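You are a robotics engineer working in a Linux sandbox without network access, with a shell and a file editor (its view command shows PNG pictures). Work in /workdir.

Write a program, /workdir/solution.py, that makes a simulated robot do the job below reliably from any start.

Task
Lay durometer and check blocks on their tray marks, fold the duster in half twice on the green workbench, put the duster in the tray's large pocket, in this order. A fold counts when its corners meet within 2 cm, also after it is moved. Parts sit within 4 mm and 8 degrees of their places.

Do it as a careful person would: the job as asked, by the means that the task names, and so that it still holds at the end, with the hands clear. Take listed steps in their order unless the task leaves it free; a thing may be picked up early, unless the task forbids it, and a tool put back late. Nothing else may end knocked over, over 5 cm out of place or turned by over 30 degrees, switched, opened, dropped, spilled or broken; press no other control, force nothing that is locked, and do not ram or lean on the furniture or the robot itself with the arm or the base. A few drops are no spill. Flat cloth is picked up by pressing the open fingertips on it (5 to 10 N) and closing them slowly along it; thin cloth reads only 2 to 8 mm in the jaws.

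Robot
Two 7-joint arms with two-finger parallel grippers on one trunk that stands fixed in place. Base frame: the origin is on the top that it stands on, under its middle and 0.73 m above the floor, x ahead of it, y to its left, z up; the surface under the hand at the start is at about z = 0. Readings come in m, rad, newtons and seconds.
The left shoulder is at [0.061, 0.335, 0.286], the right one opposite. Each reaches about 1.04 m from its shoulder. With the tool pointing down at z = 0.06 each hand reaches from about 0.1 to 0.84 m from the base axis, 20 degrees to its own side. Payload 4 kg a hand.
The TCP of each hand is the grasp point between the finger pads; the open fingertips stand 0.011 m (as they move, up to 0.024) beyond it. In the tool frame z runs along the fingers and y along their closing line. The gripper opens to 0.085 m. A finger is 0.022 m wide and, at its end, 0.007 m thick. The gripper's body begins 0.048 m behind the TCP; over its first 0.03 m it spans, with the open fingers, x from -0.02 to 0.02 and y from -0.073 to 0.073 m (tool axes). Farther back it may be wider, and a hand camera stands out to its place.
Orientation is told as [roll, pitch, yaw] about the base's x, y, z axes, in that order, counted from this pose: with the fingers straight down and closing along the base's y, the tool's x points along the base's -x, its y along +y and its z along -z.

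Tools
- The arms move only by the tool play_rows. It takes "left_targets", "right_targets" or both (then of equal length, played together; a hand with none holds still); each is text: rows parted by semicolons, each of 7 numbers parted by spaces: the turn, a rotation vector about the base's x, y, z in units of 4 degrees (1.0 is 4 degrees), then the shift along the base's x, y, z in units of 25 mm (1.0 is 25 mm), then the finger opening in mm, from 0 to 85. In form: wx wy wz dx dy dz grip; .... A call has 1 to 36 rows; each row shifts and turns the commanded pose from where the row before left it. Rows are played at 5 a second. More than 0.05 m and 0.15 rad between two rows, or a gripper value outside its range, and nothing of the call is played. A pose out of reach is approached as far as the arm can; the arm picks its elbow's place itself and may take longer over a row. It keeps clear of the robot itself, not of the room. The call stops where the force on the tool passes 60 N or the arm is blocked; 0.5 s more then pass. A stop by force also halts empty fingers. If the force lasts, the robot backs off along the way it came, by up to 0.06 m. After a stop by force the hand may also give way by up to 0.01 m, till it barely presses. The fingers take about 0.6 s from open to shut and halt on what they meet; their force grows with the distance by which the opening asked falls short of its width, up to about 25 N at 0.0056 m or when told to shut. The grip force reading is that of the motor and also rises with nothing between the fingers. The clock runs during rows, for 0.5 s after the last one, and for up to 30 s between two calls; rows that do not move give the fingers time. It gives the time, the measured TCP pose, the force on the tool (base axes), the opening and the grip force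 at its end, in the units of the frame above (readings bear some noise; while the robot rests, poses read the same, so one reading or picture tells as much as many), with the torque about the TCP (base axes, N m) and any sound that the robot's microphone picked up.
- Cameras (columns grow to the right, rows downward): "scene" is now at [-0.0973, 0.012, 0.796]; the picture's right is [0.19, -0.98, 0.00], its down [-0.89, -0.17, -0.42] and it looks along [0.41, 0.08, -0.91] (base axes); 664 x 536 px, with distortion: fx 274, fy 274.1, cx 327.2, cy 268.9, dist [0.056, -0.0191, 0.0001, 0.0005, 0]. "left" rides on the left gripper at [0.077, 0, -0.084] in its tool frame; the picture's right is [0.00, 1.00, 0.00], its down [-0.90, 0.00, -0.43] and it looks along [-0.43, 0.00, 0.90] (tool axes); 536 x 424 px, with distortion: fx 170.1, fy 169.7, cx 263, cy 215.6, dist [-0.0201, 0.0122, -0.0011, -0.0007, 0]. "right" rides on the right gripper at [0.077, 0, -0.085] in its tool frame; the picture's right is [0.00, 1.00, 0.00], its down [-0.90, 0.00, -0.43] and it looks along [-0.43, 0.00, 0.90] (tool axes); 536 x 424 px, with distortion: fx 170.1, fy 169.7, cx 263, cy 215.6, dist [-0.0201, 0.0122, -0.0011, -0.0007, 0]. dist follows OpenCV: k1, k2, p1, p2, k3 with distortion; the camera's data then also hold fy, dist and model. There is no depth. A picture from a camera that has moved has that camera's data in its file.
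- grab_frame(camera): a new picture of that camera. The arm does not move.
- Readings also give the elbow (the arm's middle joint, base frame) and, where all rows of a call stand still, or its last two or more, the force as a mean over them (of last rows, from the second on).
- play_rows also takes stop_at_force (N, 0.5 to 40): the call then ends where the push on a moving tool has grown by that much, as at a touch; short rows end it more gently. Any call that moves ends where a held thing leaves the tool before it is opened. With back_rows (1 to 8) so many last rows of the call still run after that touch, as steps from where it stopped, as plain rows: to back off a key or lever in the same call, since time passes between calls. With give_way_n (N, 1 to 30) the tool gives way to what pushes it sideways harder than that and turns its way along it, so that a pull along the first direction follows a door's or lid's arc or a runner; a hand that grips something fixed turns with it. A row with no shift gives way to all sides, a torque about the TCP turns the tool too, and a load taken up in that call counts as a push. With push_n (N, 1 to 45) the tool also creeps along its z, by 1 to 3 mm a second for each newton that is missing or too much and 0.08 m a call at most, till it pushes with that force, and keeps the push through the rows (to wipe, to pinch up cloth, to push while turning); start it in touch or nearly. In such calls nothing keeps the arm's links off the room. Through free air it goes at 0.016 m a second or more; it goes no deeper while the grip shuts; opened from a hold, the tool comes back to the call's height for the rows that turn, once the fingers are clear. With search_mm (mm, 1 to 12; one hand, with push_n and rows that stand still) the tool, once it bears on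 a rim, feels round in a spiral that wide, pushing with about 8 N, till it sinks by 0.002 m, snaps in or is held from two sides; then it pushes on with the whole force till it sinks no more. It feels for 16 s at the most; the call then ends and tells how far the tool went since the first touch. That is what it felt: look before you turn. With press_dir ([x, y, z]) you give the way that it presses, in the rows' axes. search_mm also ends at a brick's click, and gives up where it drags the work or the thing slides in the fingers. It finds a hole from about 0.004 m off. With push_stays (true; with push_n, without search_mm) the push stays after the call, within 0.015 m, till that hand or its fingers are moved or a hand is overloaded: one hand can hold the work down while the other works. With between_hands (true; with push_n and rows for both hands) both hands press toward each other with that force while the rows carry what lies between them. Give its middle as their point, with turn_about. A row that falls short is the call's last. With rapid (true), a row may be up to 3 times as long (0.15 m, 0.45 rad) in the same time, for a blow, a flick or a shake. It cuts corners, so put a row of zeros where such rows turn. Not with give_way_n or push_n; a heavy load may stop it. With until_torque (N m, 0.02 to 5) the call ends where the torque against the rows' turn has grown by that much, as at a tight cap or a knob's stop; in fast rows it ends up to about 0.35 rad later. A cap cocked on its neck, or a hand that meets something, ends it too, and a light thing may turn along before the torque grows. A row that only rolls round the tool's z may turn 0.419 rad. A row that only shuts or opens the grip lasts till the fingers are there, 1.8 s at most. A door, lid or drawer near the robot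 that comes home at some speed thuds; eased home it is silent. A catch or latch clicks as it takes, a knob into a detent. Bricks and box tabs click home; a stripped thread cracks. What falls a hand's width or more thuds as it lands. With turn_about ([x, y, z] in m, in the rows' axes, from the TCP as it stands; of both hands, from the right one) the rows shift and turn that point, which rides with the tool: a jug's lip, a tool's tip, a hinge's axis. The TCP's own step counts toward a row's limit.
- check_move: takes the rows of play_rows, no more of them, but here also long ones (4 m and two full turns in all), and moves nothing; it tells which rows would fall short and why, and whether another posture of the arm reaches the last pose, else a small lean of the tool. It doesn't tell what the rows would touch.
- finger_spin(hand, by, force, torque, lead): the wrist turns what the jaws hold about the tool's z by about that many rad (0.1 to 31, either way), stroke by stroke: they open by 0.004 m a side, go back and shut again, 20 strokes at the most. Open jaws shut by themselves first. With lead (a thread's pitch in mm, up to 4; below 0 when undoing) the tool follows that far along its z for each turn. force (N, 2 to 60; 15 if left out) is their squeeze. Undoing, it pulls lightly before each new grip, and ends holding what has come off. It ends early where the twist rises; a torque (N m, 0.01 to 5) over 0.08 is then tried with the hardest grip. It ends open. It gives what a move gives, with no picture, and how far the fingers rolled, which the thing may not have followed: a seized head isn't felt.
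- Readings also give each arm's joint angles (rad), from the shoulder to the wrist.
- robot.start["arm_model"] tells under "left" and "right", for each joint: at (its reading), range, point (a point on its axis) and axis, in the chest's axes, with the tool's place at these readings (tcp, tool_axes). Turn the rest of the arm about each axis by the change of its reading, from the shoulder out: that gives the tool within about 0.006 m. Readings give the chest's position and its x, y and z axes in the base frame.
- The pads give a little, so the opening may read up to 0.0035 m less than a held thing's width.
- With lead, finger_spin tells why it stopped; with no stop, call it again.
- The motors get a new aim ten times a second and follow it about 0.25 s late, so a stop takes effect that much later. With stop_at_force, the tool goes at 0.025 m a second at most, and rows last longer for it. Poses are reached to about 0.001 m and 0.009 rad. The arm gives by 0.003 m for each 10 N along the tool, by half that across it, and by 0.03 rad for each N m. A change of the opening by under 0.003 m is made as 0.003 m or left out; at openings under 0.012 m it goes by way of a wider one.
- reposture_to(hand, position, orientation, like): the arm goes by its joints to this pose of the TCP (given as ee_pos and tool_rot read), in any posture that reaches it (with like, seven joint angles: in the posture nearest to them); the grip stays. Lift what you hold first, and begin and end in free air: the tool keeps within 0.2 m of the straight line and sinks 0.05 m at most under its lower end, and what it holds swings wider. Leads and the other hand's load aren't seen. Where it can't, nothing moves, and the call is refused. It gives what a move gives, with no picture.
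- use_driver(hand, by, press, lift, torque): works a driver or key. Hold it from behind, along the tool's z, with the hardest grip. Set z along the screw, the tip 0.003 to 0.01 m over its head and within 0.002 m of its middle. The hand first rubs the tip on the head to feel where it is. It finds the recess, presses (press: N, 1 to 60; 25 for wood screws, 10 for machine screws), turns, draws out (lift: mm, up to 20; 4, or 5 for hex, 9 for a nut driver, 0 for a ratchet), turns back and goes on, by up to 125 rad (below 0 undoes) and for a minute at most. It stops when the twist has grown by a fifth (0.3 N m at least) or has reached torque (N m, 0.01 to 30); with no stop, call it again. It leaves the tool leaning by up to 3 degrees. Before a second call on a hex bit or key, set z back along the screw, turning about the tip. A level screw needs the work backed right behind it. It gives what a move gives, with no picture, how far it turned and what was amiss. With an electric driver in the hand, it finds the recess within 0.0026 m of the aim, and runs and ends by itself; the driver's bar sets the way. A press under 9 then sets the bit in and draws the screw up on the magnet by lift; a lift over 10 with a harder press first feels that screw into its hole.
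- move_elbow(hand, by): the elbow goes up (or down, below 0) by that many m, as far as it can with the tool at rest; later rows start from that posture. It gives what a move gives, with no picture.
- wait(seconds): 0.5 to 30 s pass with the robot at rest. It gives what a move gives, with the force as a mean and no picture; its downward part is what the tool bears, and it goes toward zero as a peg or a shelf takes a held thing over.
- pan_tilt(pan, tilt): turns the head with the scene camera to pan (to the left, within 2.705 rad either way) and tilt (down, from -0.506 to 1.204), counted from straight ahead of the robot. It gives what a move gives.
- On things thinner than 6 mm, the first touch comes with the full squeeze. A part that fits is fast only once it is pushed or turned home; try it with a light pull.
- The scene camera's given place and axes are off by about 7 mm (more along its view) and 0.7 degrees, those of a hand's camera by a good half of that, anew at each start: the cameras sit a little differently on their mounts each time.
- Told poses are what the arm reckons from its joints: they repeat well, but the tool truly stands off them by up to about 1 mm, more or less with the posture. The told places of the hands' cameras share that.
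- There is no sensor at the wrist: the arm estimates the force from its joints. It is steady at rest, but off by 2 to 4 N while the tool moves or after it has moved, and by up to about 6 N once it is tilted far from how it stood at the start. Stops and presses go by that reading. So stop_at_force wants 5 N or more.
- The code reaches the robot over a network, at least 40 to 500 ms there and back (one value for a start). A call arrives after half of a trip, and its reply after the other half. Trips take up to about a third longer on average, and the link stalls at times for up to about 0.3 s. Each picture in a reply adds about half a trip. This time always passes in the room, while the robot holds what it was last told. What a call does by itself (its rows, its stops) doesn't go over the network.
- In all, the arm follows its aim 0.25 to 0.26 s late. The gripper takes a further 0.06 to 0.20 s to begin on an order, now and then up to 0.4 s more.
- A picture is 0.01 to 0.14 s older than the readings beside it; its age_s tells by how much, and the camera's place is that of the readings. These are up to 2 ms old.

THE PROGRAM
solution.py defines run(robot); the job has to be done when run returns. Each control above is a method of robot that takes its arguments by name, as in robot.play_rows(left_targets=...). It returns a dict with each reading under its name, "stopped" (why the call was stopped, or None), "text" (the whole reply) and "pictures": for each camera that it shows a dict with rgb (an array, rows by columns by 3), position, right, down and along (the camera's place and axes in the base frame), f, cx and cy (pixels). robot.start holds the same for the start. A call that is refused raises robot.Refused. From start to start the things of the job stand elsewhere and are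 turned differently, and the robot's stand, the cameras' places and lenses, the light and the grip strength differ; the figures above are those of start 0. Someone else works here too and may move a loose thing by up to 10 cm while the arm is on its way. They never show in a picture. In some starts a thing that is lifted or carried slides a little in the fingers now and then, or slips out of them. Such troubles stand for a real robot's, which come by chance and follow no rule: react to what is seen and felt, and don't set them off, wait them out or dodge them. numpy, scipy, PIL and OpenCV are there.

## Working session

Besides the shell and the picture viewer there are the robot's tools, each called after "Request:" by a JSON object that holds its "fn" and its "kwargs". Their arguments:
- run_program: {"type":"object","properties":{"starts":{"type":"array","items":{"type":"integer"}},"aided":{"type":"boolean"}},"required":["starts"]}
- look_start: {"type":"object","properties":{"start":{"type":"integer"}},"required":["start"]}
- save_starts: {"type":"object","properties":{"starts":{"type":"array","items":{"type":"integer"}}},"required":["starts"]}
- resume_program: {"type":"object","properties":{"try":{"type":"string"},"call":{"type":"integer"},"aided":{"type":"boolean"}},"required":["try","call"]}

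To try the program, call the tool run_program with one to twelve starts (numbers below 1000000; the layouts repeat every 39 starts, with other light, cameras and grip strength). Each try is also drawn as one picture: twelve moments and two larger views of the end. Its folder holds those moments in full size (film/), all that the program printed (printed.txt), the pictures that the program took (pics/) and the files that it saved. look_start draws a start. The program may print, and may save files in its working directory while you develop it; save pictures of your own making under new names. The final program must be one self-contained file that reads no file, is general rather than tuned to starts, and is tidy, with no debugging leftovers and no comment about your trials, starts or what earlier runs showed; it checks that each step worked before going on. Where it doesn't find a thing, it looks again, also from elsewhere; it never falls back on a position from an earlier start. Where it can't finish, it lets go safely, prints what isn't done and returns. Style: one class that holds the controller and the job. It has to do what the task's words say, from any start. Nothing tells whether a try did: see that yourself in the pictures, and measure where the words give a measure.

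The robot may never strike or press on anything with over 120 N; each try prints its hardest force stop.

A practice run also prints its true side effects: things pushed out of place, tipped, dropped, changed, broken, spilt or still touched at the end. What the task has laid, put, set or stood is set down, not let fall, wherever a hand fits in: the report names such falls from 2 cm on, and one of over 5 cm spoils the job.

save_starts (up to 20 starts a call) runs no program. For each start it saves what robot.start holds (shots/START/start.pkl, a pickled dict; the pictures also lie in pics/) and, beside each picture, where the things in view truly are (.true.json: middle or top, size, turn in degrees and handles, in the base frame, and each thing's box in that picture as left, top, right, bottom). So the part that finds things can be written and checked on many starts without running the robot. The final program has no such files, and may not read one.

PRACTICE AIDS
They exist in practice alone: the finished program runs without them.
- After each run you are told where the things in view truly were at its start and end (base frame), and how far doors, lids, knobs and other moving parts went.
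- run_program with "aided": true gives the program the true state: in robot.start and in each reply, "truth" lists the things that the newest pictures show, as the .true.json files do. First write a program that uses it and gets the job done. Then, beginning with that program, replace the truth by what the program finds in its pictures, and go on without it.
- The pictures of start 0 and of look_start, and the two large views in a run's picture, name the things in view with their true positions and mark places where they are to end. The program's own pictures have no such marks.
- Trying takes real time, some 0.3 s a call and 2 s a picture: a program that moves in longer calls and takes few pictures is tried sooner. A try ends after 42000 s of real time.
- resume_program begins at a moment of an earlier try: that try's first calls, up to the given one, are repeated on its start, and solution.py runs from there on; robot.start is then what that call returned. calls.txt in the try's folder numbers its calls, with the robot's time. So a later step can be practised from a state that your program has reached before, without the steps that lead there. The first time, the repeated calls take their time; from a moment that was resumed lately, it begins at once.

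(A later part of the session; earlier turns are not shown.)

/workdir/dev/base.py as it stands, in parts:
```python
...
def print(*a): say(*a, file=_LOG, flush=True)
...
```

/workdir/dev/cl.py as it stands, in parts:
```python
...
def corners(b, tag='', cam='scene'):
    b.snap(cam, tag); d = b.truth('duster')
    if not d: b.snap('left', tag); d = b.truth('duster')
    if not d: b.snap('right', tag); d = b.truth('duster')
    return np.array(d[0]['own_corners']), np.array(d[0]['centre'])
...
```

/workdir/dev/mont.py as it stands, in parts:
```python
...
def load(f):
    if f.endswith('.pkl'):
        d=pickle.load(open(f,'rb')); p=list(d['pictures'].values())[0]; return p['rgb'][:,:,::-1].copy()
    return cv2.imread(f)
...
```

View /workdir/v/a.png

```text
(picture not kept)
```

```bash
cd /workdir; ls runs dev; cat runs/009_start1/calls.txt | tr '\n' ';' | cut -c300-1200
```

```text
dev:
base.py
cl.py
e1.py
e2.py
e3.py
e4.py
e5.py
e6.py
geo.py
mont.py
view.py

runs:
003_start3
004_start0
005_start10
005_start20
005_start31
005_start5
006_start1
006_start11
006_start14
006_start22
006_start23
006_start25
006_start31
006_start7
007_start1
008_start1
009_start1
 s play_rows;17 42.0 s grab_frame;18 46.0 s play_rows;19 46.1 s grab_frame;20 49.2 s play_rows;21 49.2 s grab_frame;22 49.3 s grab_frame;23 52.0 s play_rows;24 52.0 s grab_frame;25 52.2 s grab_frame;26 54.9 s play_rows;27 55.0 s grab_frame;28 56.2 s play_rows;29 62.8 s play_rows;30 62.8 s grab_frame;31 66.0 s play_rows;32 66.1 s grab_frame;33 66.2 s grab_frame;34 68.2 s play_rows;35 68.3 s grab_frame;36 71.2 s play_rows;37 72.3 s play_rows;38 74.3 s play_rows;39 74.4 s grab_frame;40 77.8 s play_rows;41 77.9 s grab_frame;42 80.7 s play_rows;43 80.7 s grab_frame;44 82.7 s play_rows;45 82.8 s grab_frame;
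```

```bash
cd /workdir; ls dev runs; cat dev/base.py
```

```text
dev:
base.py
cl.py
e1.py
e2.py
e3.py
e4.py
e5.py
e6.py
geo.py
mont.py
view.py

runs:
003_start3
004_start0
005_start10
005_start20
005_start31
005_start5
006_start1
006_start11
006_start14
006_start22
006_start23
006_start25
006_start31
006_start7
007_start1
008_start1
009_start1
import math, time, pickle
import numpy as np, cv2
from scipy.spatial.transform import Rotation as Rot
PI = math.pi
DOWN = np.diag([-1.0, 1.0, -1.0])
HANDS = ('left', 'right')
SHOULDER = {'left': np.array([0.061, 0.335, 0.286]), 'right': np.array([0.061, -0.335, 0.286])}
TOOL = 0.31
def wrap(a): return (a + PI) % (2 * PI) - PI
def unit(v): v = np.array(v, float); return v / max(np.linalg.norm(v), 1e-9)
def rotation(pose): return Rot.from_rotvec([pose[4], pose[5], 0]).as_matrix() @ Rot.from_rotvec([0, 0, pose[3]]).as_matrix() @ DOWN
def tip_depth(w): return 0.024 - 0.013 * (w / 85.0) ** 2.3
_LOG = open('log.txt', 'w')
say = print
def print(*a): say(*a, file=_LOG, flush=True)
class Base:
    def __init__(s, robot):
        s.robot = robot; s.last = dict(robot.start)
        s.grip = {h: min(85, robot.start[h + '_width'] * 1000) for h in HANDS}
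        s.n = 0; s.t0 = time.time()
    def pos(s, h): return np.array(s.last[h + '_ee_pos'])
    def pose(s, h):
        R = Rot.from_euler('xyz', s.last[h + '_tool_rot']).as_matrix()
        ax = np.cross([0, 0, 1], R[:, 2]); tilt = unit(ax) * math.acos(min(1, R[2, 2]))
        Y = Rot.from_rotvec(-tilt).as_matrix() @ R
        yaw = math.atan2(Y[1, 0], Y[0, 0])
        p = s.pos(h); f = p + TOOL * R[:, 2] - np.array(s.last[h + '_elbow'])
        az = s.azimuth(h, p); psi = az + wrap(math.atan2(f[1], f[0]) - az)
        q7 = s.last[h + '_joint angles'][6]
        guess = PI + psi + (-q7 if h == 'left' else q7)
        return np.array([*p, guess + wrap(yaw - guess), tilt[0], tilt[1]])
    def azimuth(s, h, p): return math.atan2(p[1] - SHOULDER[h][1], p[0] - SHOULDER[h][0])
    def yaw_for(s, h, p, yaw, period=PI):
        mid = s.azimuth(h, p) + PI + (-0.35 if h == 'left' else 0.35)
        now = s.pose(h)[3]
        c = [yaw + k * period for k in range(-8, 9)]
        return min(c, key=lambda y: abs(y - now) + 20 * max(0, abs(y - mid) - 2.15))
    def lean(s, h, p):
        """smallest outward lean that brings p within reach"""
        d = p[:3] - SHOULDER[h]; r = math.hypot(d[0], d[1])
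        for a in np.arange(0, -0.9, -0.02):
            if math.hypot(r - TOOL * math.sin(a), d[2] + TOOL * math.cos(a)) > 0.262: break
        if a < 0: return np.array([d[1], -d[0]]) / r * a
        for a in np.arange(0, 1.3, 0.02):
            wr, wz = r - TOOL * math.sin(a), d[2] + TOOL * math.cos(a); D = math.hypot(wr, wz)
            if D > 0.70: continue
            fore = math.atan2(wz, wr) - math.acos(np.clip((D * D + 0.314 ** 2 - 0.421 ** 2) / (2 * D * 0.314), -1, 1))
            if fore + PI / 2 - a < 1.85: break
        return np.array([d[1], -d[0]]) / r * a
    def truth(s, name): return [t for t in s.last.get('truth', []) if t['name'] == name]
    def play(s, rows, **kw):
        n = len(next(iter(rows.values())))
        for i in range(0, n, 36):
            a = {h + '_targets': ';'.join(' '.join('%.4f' % v for v in r) for r in rr[i:i + 36]) for h, rr in rows.items()}
            s.last.update(s.robot.play_rows(**a, **kw))
            if s.last['stopped']:
                print('stopped', s.last['stopped']); break
        return s.last
    def move(s, goals, step=0.045, turn=0.135, hold=0, **kw):
        """goals: {hand: [(pos, yaw, grip[, tilt]), ...]}"""
        goals = {h: g if isinstance(g, list) else [g] for h, g in goals.items()}
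        cur = {h: s.pose(h) for h in goals}
        rows = {h: [] for h in goals}
        for k in range(max(len(g) for g in goals.values())):
            seg = {}; n = 1; st = step[k] if isinstance(step, list) else step
            for h, g in goals.items():
                q = cur[h].copy()
                if k < len(g):
                    p, y, w = g[k][:3]
                    if p is not None: q[:3] = p
                    if y is not None: q[3] = y
                    if w is not None: s.grip[h] = w
                    q[4:] = g[k][3] if len(g[k]) > 3 else s.lean(h, q)
                d = q - cur[h]; seg[h] = q
                n = max(n, math.ceil(np.linalg.norm(d[:3]) / st), math.ceil(np.linalg.norm(d[3:]) / turn))
            for h, q in seg.items():
                path = np.linspace(cur[h], q, n + 1)
                for a, b in zip(path, path[1:]):
                    rv = Rot.from_matrix(rotation(b) @ rotation(a).T).as_rotvec()
                    rows[h].append([*np.degrees(rv) / 4, *(b[:3] - a[:3]) / 0.025, s.grip[h]])
                cur[h] = q
        for h in rows: rows[h] += [[0] * 6 + [s.grip[h]]] * hold
        s.play(rows, **kw)
        for h in goals:
            e = s.pose(h) - cur[h]
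            if not kw and (np.linalg.norm(e[:3]) > 0.005 or np.abs(e[3:]).max() > 0.05): print('  short', h, e.round(3), 'goal', cur[h].round(3), s.last[h + '_joint angles'])
        return s.last
    def fingers(s, ws, n=1, pre=0, **kw):
        rows = {}
        for h, w in ws.items():
            rows[h] = [[0] * 6 + [s.grip[h]]] * pre + [[0] * 6 + [s.grip[h] + (w - s.grip[h]) * (i + 1) / n] for i in range(n)]; s.grip[h] = w
        return s.play(rows, **kw)
    def snap(s, cam, tag=''):
        r = s.robot.grab_frame(camera=cam); s.last.update(r)
        pickle.dump({k: v for k, v in s.last.items()}, open('snap_%03d_%s_%s.pkl' % (s.n, cam, tag), 'wb')); s.n += 1
        d = s.truth('duster')
        if d: print('  snap', s.n - 1, cam, tag, d[0]['own_corners'], d[0]['lies_open'], d[0]['top_z'])
        return r['pictures'][cam]
    def show(s, tag, h):
        r = s.last
        print(tag, 't', r['t'], 'real %.0f' % (time.time() - s.t0), h, r[h + '_ee_pos'], 'F', r[h + '_contact_force'], 'w', r[h + '_width'], r[h + '_grasp_force'])
```

```bash
cd /workdir; cat dev/cl.py dev/e6.py dev/geo.py dev/view.py
```

```text
def ang(u): return math.atan2(u[1], u[0])
def P(p, z): return np.array([p[0], p[1], z])
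def tcp_for(b, h, p, w, gap):
    """TCP that puts the fingertips at p, gap above the bench"""
    t = b.lean(h, P(p, 0.025)); z = Rot.from_rotvec([t[0], t[1], 0]).apply([0, 0, -1])
    a = np.linalg.norm(t)
    return P(p, gap + 0.011 * math.sin(a)) - z * tip_depth(w), t
def pinch(b, spec, w=45, above=0.06, push=None, n=5, gap=-0.0005):
    """spec: {hand: (p, closing angle)}"""
    g = {}
    for h, (p, an) in spec.items():
        y = b.yaw_for(h, p, an - PI / 2); q, t = tcp_for(b, h, p, w, 0.006)
        g[h] = [(P(q, above), y, w, t), (q, y, w, t)]
    b.move(g, step=[0.045, 0.03])
    if push: b.fingers({h: 0 for h in spec}, n, pre=2, push_n=push)
    else:
        g = {}
        for h, (p, an) in spec.items():
            g[h] = [(tcp_for(b, h, p, ww, gap)[0], None, ww, tcp_for(b, h, p, ww, gap)[1]) for ww in [w, w] + list(np.linspace(w, 0, n + 1)[1:])]
        b.move(g)
    for h in spec: b.show('  pinch', h)
def corners(b, tag='', cam='scene'):
    b.snap(cam, tag); d = b.truth('duster')
    if not d: b.snap('left', tag); d = b.truth('duster')
    if not d: b.snap('right', tag); d = b.truth('duster')
    return np.array(d[0]['own_corners']), np.array(d[0]['centre'])
def held(b, h): return b.last[h + '_width'] > 0.0007
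def release(b, hs, w=35, up=0.08, d=(0, 0)):
    b.move({h: [(None, None, w), (None, None, w), (None, None, w), (b.pos(h) + [d[0], d[1], up], None, w)] for h in hs}, step=0.03)
def arc(b, ends, u, R, extra=0.02, z1=0.035):
    g = {h: [(P(np.array(e) + u * (R * math.sin(t) + extra * t / 1.57), z1 + (R - z1 + 0.015) * math.cos(t)), None, None) for t in np.linspace(0.13, PI / 2, 12)] for h, e in ends.items()}
    b.move(g, step=0.049)
def sides(C): return [float(np.linalg.norm(C[i] - C[i - 1]).round(3)) for i in range(4)]
def foldpath(a, c, h, z0=0.027, z1=0.034, n=12):
    """TCP points from a to c over a low arch"""
    out = []
    for t in np.linspace(0, 1, n + 1)[1:]:
        out.append(P(np.array(a)[:2] + (np.array(c)[:2] - np.array(a)[:2]) * t, z0 + (z1 - z0) * t + h * math.sin(PI * t) ** 0.8))
    return out
def run(robot):
    b = Base(robot); b.grip = {h: 0 for h in HANDS}
    C, m = corners(b, 'begin')
    s = {'left': -1, 'right': 1}
    goal = {'left': C[2][:2] + [0.008, -0.009], 'right': C[3][:2] + [0.008, 0.009]}
    b.move({h: [(p, None, None) for p in foldpath(b.pos(h), goal[h], 0.11)] for h in HANDS})
    corners(b, 'over', 'left'); b.snap('right', 'over')
    b.move({h: [(None, None, 30), (b.pos(h) + [0, 0, 0.02], None, 30), (b.pos(h) + [0, 0, 0.12], None, 30)] for h in HANDS}, step=0.03)
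    C, m = corners(b, 'fold1', 'left'); b.snap('right', 'fold1')
    print('gaps', (C[1] - C[2]).round(3), (C[0] - C[3]).round(3))
    b.move({'left': ([0.4, 0.42, 0.25], None, None), 'right': ([0.34, -0.15, 0.1], PI, 40)})
    b.snap('scene', 'fold1')
    xm = (C[0][0] + C[3][0]) / 2 + 0.08
    p = np.array([xm, min(C[0][1], C[3][1]) + 0.017])
    pinch(b, {'right': (p, PI / 2)}, 40, n=2, gap=0.001)
    corners(b, 'pinch2', 'right')
    g = np.array([xm, (C[1][1] + C[2][1]) / 2 - 0.01])
    b.move({'right': [(q, None, None) for q in foldpath(b.pos('right'), g, 0.11, z1=0.038)]})
    corners(b, 'over2', 'right'); b.snap('scene', 'over2')
    b.move({'right': [(None, None, 35), (b.pos('right') + [0, 0, 0.02], None, 35), (b.pos('right') + [0, -0.05, 0.15], None, 35)]}, step=0.03)
    C, m = corners(b, 'fold2', 'right')
    b.move({'right': ([0.4, -0.2, 0.25], None, None), 'left': ([xm, 0.15, 0.1], PI, 50)})
    p = np.array([xm, C[:, 1].max() - 0.02])
    pinch(b, {'left': (p, PI / 2)}, 50, n=2, gap=0.003)
    corners(b, 'pinch3', 'left')
    b.move({'left': [([xm, p[1] - 0.03, 0.1], None, None), ([xm, p[1], 0.24], None, None), ([0.367, 0.235, 0.235], None, None)]}, step=0.03, hold=2)
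    corners(b, 'carry')
    b.move({'left': [([0.367, 0.25, 0.19], None, None), ([0.367, 0.29, 0.175], None, None), ([0.367, 0.41, 0.055], None, None), ([0.367, 0.425, 0.042], None, None)]}, step=0.03)
    corners(b, 'in', 'left')
    b.move({'left': [(None, None, 35), (b.pos('left') + [0, 0, 0.02], None, 35), (b.pos('left') + [0, -0.05, 0.15], None, 35)]}, step=0.03)
    corners(b, 'end', 'left')
import numpy as np,cv2,pickle
def cam(p):
    R=np.array([p['right'],p['down'],p['along']],float)
    u,_,vt=np.linalg.svd(R); R=u@vt
    K=np.array([[p['f'],0,p['cx']],[0,p['fy'],p['cy']],[0,0,1]])
    return K,np.array(p['dist'],float),R,np.array(p['position'],float)
def proj(p,X):
    K,D,R,C=cam(p); Y=(np.asarray(X,float).reshape(-1,3)-C)@R.T
    x=Y[:,0]/Y[:,2]; y=Y[:,1]/Y[:,2]; r2=x*x+y*y; k=1+D[0]*r2+D[1]*r2*r2
    xd=x*k+2*D[2]*x*y+D[3]*(r2+2*x*x); yd=y*k+D[2]*(r2+2*y*y)+2*D[3]*x*y
    return np.stack([K[0,0]*xd+K[0,2],K[1,1]*yd+K[1,2]],1)
def ortho(p,c,half,z,res):
    nx=int(2*half[0]/res); ny=int(2*half[1]/res)
    X,Y=np.meshgrid(c[0]+(np.arange(nx)-(nx-1)/2)*res,c[1]+(np.arange(ny)-(ny-1)/2)*res,indexing='ij')
    uv=proj(p,np.stack([X,Y,np.full_like(X,z)],-1)).reshape(nx,ny,2).astype(np.float32)
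    return cv2.remap(p['rgb'],uv[...,0],uv[...,1],cv2.INTER_CUBIC)
def pic(f):
    d=pickle.load(open(f,'rb')); return list(d['pictures'].values())[0]
import sys,glob; sys.path.insert(0,'/workdir/dev')
from geo import *; from mont import *
cols,w=int(sys.argv[1]),int(sys.argv[2])
ims=[];lab=[]
for f in sys.argv[3:]:
    d=pickle.load(open(f,'rb')); p=pic(f)
    im=p['rgb'][:,:,::-1].copy()
    for du in [t for t in d.get('truth',[]) if t['name']=='duster']:
        for k,q in enumerate(proj(p,du['own_corners'])):
            if np.abs(q).max()<2000: cv2.circle(im,tuple(np.round(q).astype(int)),3,(255,0,0),1)
    im=im[:380,120:580] if im.shape[1]>600 else im[:330]
    ims.append(im); lab.append(f.split('start',1)[1][:-4].replace('snap_',''))
cv2.imwrite('/workdir/v/a.png',mont(ims,cols,w,lab))
```

View /workdir/start0/pics/000_scene.png

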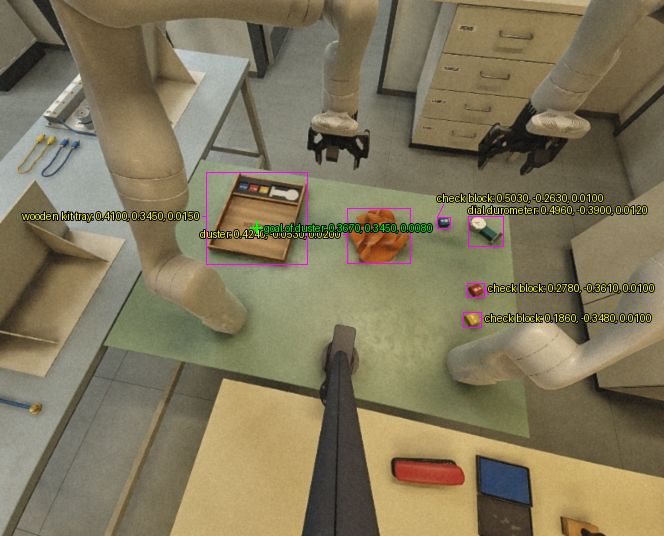

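```bash
cd /workdir/runs/009_start1; cat log.txt; cat calls.txt | cut -c1-150; ls; python3 ../../dev/view.py 4 460 snap*.pkl; cat /workdir/shots/1/pics/*scene*.true.json | head -c 3000
```

```text
  snap 0 scene begin [[0.571, -0.144, 0.007], [0.569, 0.167, 0.006], [0.262, 0.164, 0.001], [0.263, -0.165, 0.001]] 0.96 0.018
  snap 1 left over [[0.274, -0.156, 0.009], [0.271, 0.157, 0.01], [0.265, 0.164, 0.001], [0.249, -0.158, 0.001]] 0.46 0.021
  snap 2 right over [[0.274, -0.156, 0.009], [0.271, 0.156, 0.01], [0.265, 0.164, 0.001], [0.249, -0.158, 0.001]] 0.46 0.021
  snap 3 left fold1 [[0.278, -0.172, 0.005], [0.28, 0.15, 0.004], [0.264, 0.158, 0.001], [0.248, -0.165, 0.001]] 0.45 0.016
  snap 4 right fold1 [[0.278, -0.172, 0.005], [0.28, 0.15, 0.004], [0.264, 0.158, 0.001], [0.248, -0.165, 0.001]] 0.45 0.016
gaps [ 0.016 -0.008  0.003] [ 0.03  -0.007  0.004]
  snap 5 scene fold1 [[0.278, -0.172, 0.005], [0.28, 0.15, 0.004], [0.264, 0.158, 0.001], [0.248, -0.165, 0.001]] 0.45 0.016
  pinch t 62.8 real 194 right [0.3437, -0.155, 0.0263] F [3.1, -0.2, 2.4] w 0.0025 3.1
  snap 6 right pinch2 [[0.281, -0.18, 0.003], [0.282, 0.144, 0.004], [0.266, 0.153, 0.001], [0.264, -0.175, 0.001]] 0.44 0.021
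  snap 7 right over2 [[0.291, 0.121, 0.023], [0.285, 0.153, 0.002], [0.265, 0.156, 0.001], [0.362, -0.013, 0.019]] 0.23 0.039
  snap 8 scene over2 [[0.291, 0.121, 0.024], [0.285, 0.153, 0.002], [0.265, 0.156, 0.001], [0.362, -0.013, 0.019]] 0.23 0.039
  snap 9 right fold2 [[0.29, 0.121, 0.024], [0.285, 0.153, 0.002], [0.265, 0.156, 0.001], [0.362, -0.013, 0.019]] 0.23 0.039
  pinch t 74.3 real 318 left [0.3429, 0.136, 0.0273] F [-2.8, -2.5, -2.1] w 0.0019 30.0
  snap 10 left pinch3 [[0.282, 0.121, 0.022], [0.284, 0.156, 0.002], [0.264, 0.159, 0.001], [0.359, 0.012, 0.022]] 0.22 0.037
  snap 11 scene carry [[0.302, 0.239, 0.215], [0.3, 0.181, 0.001], [0.276, 0.182, 0.001], [0.393, 0.173, 0.089]] 0.17 0.241
  snap 12 left in [[0.304, 0.424, 0.039], [0.309, 0.216, 0.001], [0.286, 0.208, 0.001], [0.381, 0.289, 0.016]] 0.33 0.049
  snap 13 left end [[0.311, 0.424, 0.034], [0.309, 0.216, 0.001], [0.286, 0.208, 0.001], [0.381, 0.288, 0.014]] 0.35 0.037
1 4.8 s play_rows
2 8.2 s play_rows
3 11.7 s play_rows
4 18.7 s play_rows
5 19.4 s play_rows
6 22.8 s play_rows
7 22.9 s grab_frame
8 24.5 s play_rows
9 26.3 s play_rows
10 26.4 s grab_frame
11 29.7 s play_rows
12 31.9 s play_rows
13 31.9 s grab_frame
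14 34.2 s play_rows
15 37.8 s play_rows
16 42.0 s play_rows
17 42.0 s grab_frame
18 46.0 s play_rows
19 46.1 s grab_frame
20 49.2 s play_rows
21 49.2 s grab_frame
22 49.3 s grab_frame
23 52.0 s play_rows
24 52.0 s grab_frame
25 52.2 s grab_frame
26 54.9 s play_rows
27 55.0 s grab_frame
28 56.2 s play_rows
29 62.8 s play_rows
30 62.8 s grab_frame
31 66.0 s play_rows
32 66.1 s grab_frame
33 66.2 s grab_frame
34 68.2 s play_rows
35 68.3 s grab_frame
36 71.2 s play_rows
37 72.3 s play_rows
38 74.3 s play_rows
39 74.4 s grab_frame
40 77.8 s play_rows
41 77.9 s grab_frame
42 80.7 s play_rows
43 80.7 s grab_frame
44 82.7 s play_rows
45 82.8 s grab_frame
calls.txt
film
film.png
log.txt
pics
printed.txt
snap_000_scene_begin.pkl
snap_001_left_over.pkl
snap_002_right_over.pkl
snap_003_left_fold1.pkl
snap_004_right_fold1.pkl
snap_005_scene_fold1.pkl
snap_006_right_pinch2.pkl
snap_007_right_over2.pkl
snap_008_scene_over2.pkl
snap_009_right_fold2.pkl
snap_010_left_pinch3.pkl
snap_011_scene_carry.pkl
snap_012_left_in.pkl
snap_013_left_end.pkl
solution.py
{"time_s": 0.0, "things": [{"name": "dial durometer", "centre": [0.224, -0.268, 0.012], "size": [0.103, 0.05, 0.024], "yaw": -125.0, "tilt": 0, "foot_top_z": [0.0, 0.024], "box": [438, 262, 483, 301]}, {"name": "check block", "centre": [0.483, -0.281, 0.01], "size": [0.03, 0.03, 0.02], "yaw": 13.0, "tilt": 0, "foot_top_z": [0.0, 0.02], "box": [455, 185, 471, 198]}, {"name": "check block", "centre": [0.556, -0.268, 0.01], "size": [0.03, 0.03, 0.02], "yaw": -35.0, "tilt": 0, "foot_top_z": [0.0, 0.02], "box": [450, 161, 467, 177]}, {"name": "check block", "centre": [0.372, -0.202, 0.01], "size": [0.03, 0.03, 0.02], "yaw": 148.0, "tilt": 0, "foot_top_z": [0.0, 0.02], "box": [423, 215, 441, 233]}, {"name": "duster", "centre": [0.405, -0.043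, 0.018], "corners": [[0.299, -0.119, 0.017], [0.411, -0.181, 0.001], [0.513, 0.002, 0.016], [0.3, 0.073, 0.001]], "top_z": 0.066, "own_corners": [[0.502, -0.046, 0.021], [0.406, 0.041, 0.001], [0.3, 0.073, 0.001], [0.411, -0.181, 0.001]], "lies_open": 0.36, "box": [326, 168, 424, 252]}, {"name": "green workbench", "top": [0.27, 0.083, 0.0], "size": [1.105, 0.68], "yaw": 90.0}, {"name": "tray's large pocket", "top": [0.367, 0.345, 0.008], "size": [0.234, 0.208], "yaw": 90.0}, {"name": "wooden kit tray", "centre": [0.41, 0.345, 0.015], "size": [0.25, 0.31, 0.03], "yaw": 90.0, "tilt": 0, "foot_top_z": [0.0, 0.03], "box": [169, 134, 289, 245]}]}Traceback (most recent call last):
  File "/workdir/runs/009_start1/../../dev/view.py", line 12, in <module>
    ims.append(im); lab.append(f.split('start',1)[1][:-4].replace('snap_',''))
                               ~~~~~~~~~~~~~~~~~~^^^
IndexError: list index out of range
```

```bash
cd /workdir/runs; python3 ../dev/view.py 4 460 009_start1/snap*.pkl
```

```text
(no output)
```

View /workdir/v/a.png

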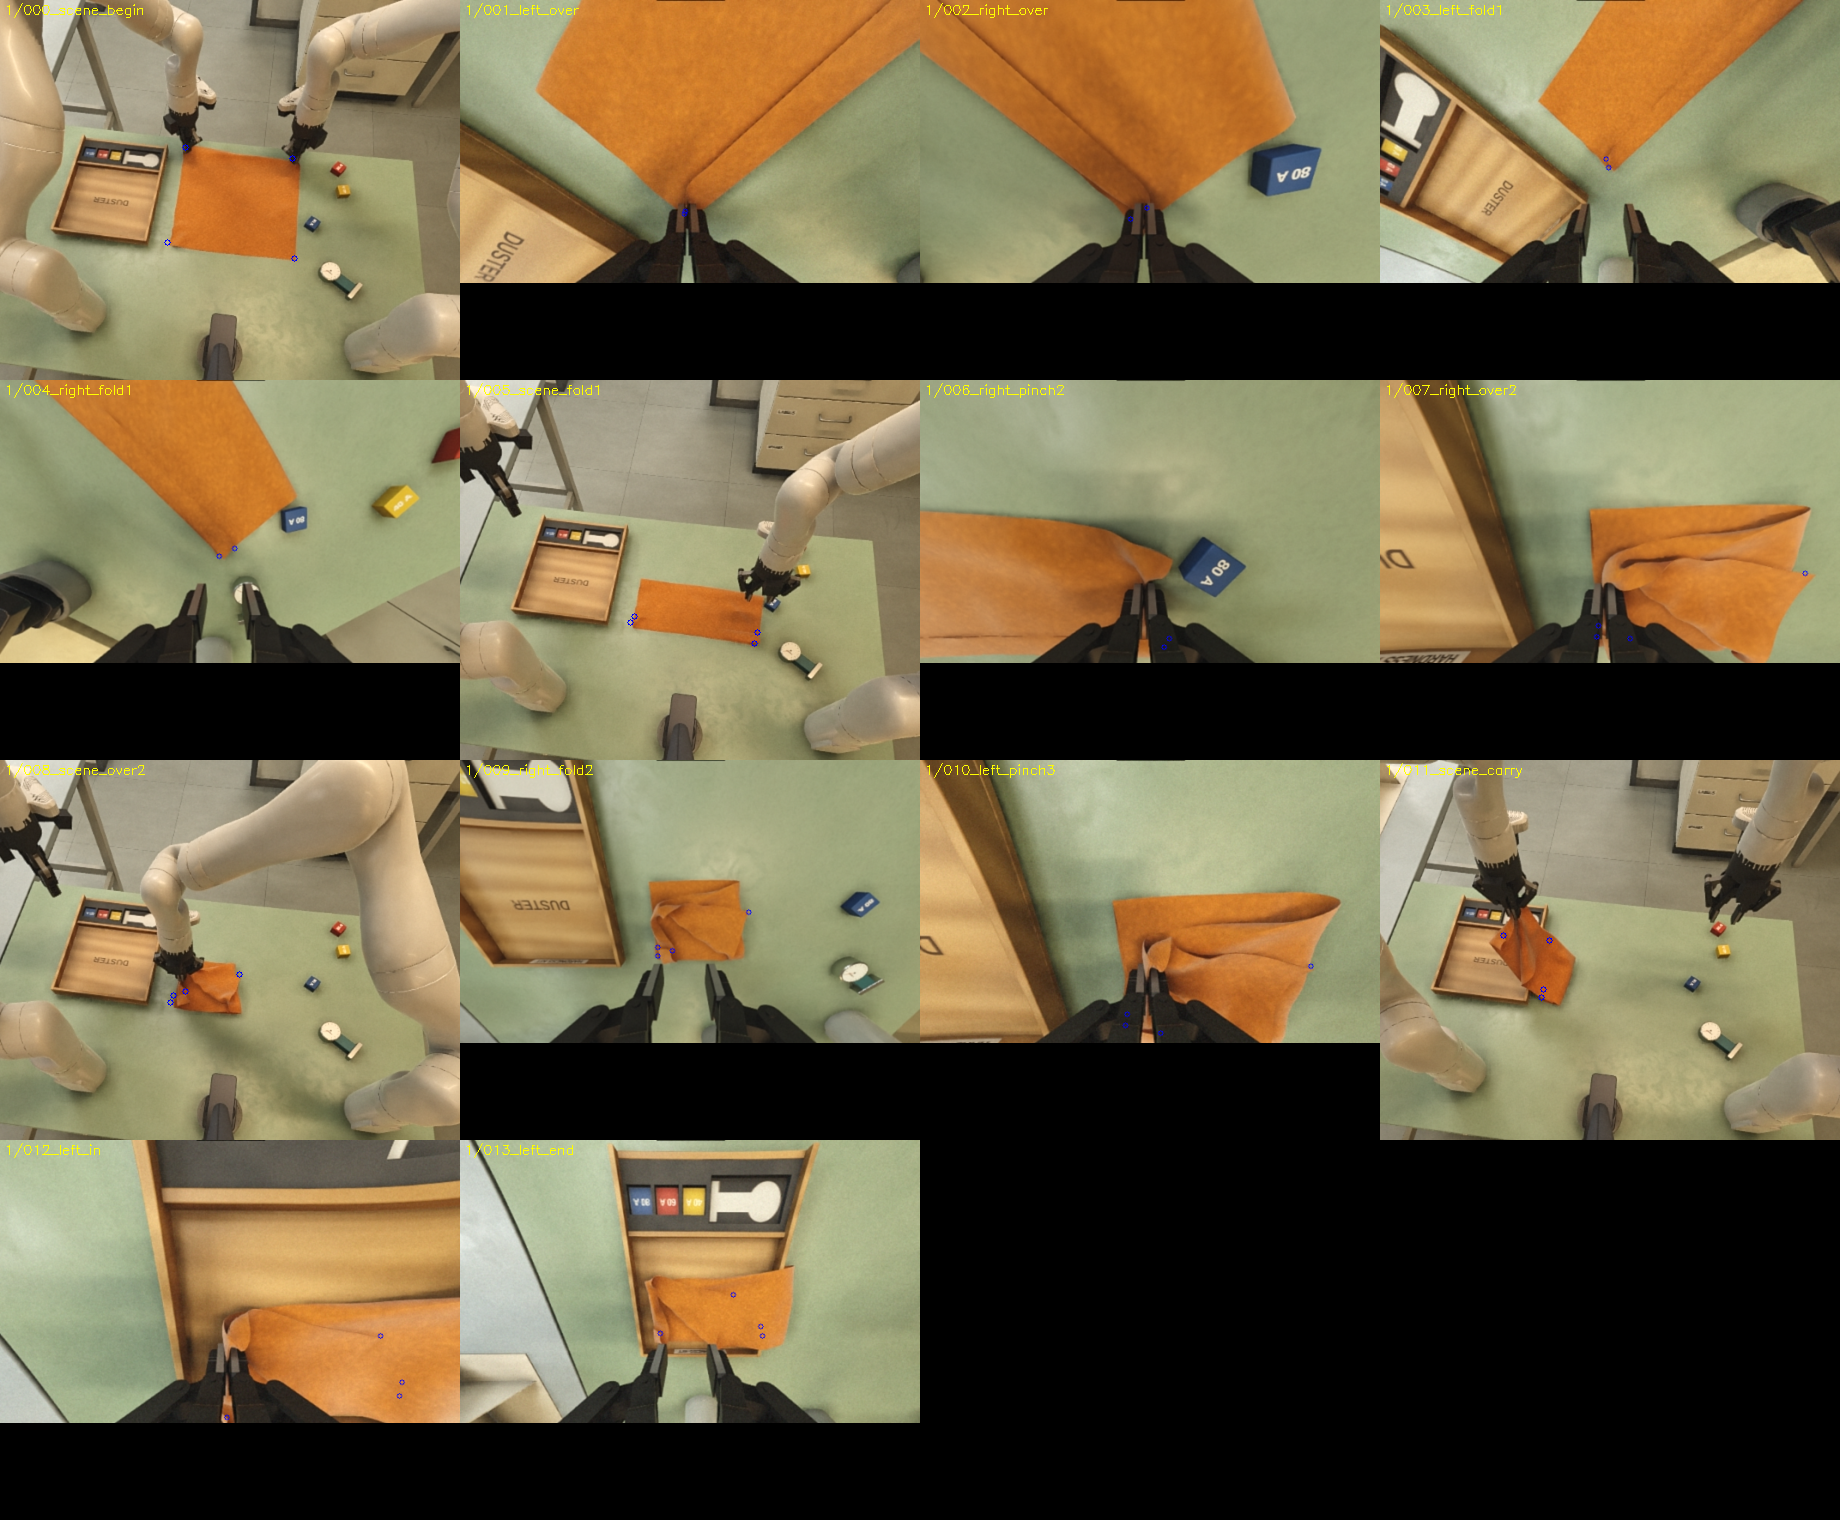

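```bash
cd /workdir; python3 - <<'E'
import json,glob,collections
L=collections.defaultdict(list)
for s in range(39):
    T=json.load(open(glob.glob(f'shots/{s}/pics/*scene*.true.json')[0]))['things']
    b=[t for t in T if t['name']=='green workbench'][0]['top']
    L[(b[1],b[0])].append(s)
for k in sorted(L): print(k,L[k])
E
cat dev/e5.py
```

```text
(-0.167, 0.22) [36]
(-0.117, 0.17) [13]
(-0.117, 0.27) [3]
(-0.068, 0.22) [6, 15]
(-0.017, 0.17) [4]
(-0.017, 0.22) [18, 37]
(0.033, 0.17) [24]
(0.033, 0.22) [14, 16, 21, 23, 26, 38]
(0.083, 0.17) [9, 33]
(0.083, 0.22) [19, 35]
(0.083, 0.27) [0, 1, 7, 22, 25, 27, 28, 29, 30]
(0.132, 0.22) [11, 32, 34]
(0.133, 0.17) [8, 10]
(0.133, 0.22) [2, 5, 12, 20, 31]
(0.133, 0.27) [17]
def run(robot):
    b = Base(robot)
    C, m = corners(b, 'begin')
    idx = {'left': 1, 'right': 0}; s = {'left': -1, 'right': 1}
    spec = {h: (C[idx[h]][:2] + 0.012 * np.array([-1, s[h]]), ang([-1, s[h]])) for h in HANDS}
    pinch(b, spec, 40)
    X = 0.15; yw = 0.01; hw = 0.157
    def both(*pts, **kw): b.move({h: [([x, yw - s[h] * hw, z], None, None) for x, z in pts] for h in HANDS}, **kw)
    both((0.42, 0.1), (0.25, 0.39), (X, 0.39), step=0.035, hold=2)
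    for h in HANDS: b.show('up', h)
    corners(b, 'up')
    both((X + 0.03, 0.34), (X + 0.09, 0.32), (X + 0.39, 0.04), (X + 0.42, 0.03), step=0.035)
    corners(b, 'down')
    release(b, HANDS, up=0.2)
    C, m = corners(b, 'laid', 'left'); print(sides(C))
    h = 'right'
    for k, (d, ins, w) in enumerate([(0.05, 0.015, 40), (0.065, 0.015, 40), (0.08, 0.015, 40), (0.095, 0.015, 40), (0.11, 0.022, 50), (0.125, 0.03, 40)]):
        u = unit((C[3] - C[0])[:2]); v = unit((C[1] - C[0])[:2])
        p = C[0][:2] + d * u + ins * v
        pinch(b, {h: (p, ang(v))}, w, above=0.045)
        q = b.pos(h)
        b.move({h: (q + [0, -0.005, 0.03], None, None)}); b.show('edge %s %s %s' % (d, ins, w), h)
        corners(b, 'edge', 'right')
        b.move({h: [(q + [0, -ins, 0.004], None, None), (None, None, w), (None, None, w), (None, None, w), (q + [0, -ins, 0.02], None, w)]})
        C, m = corners(b, 'after', 'right')
```

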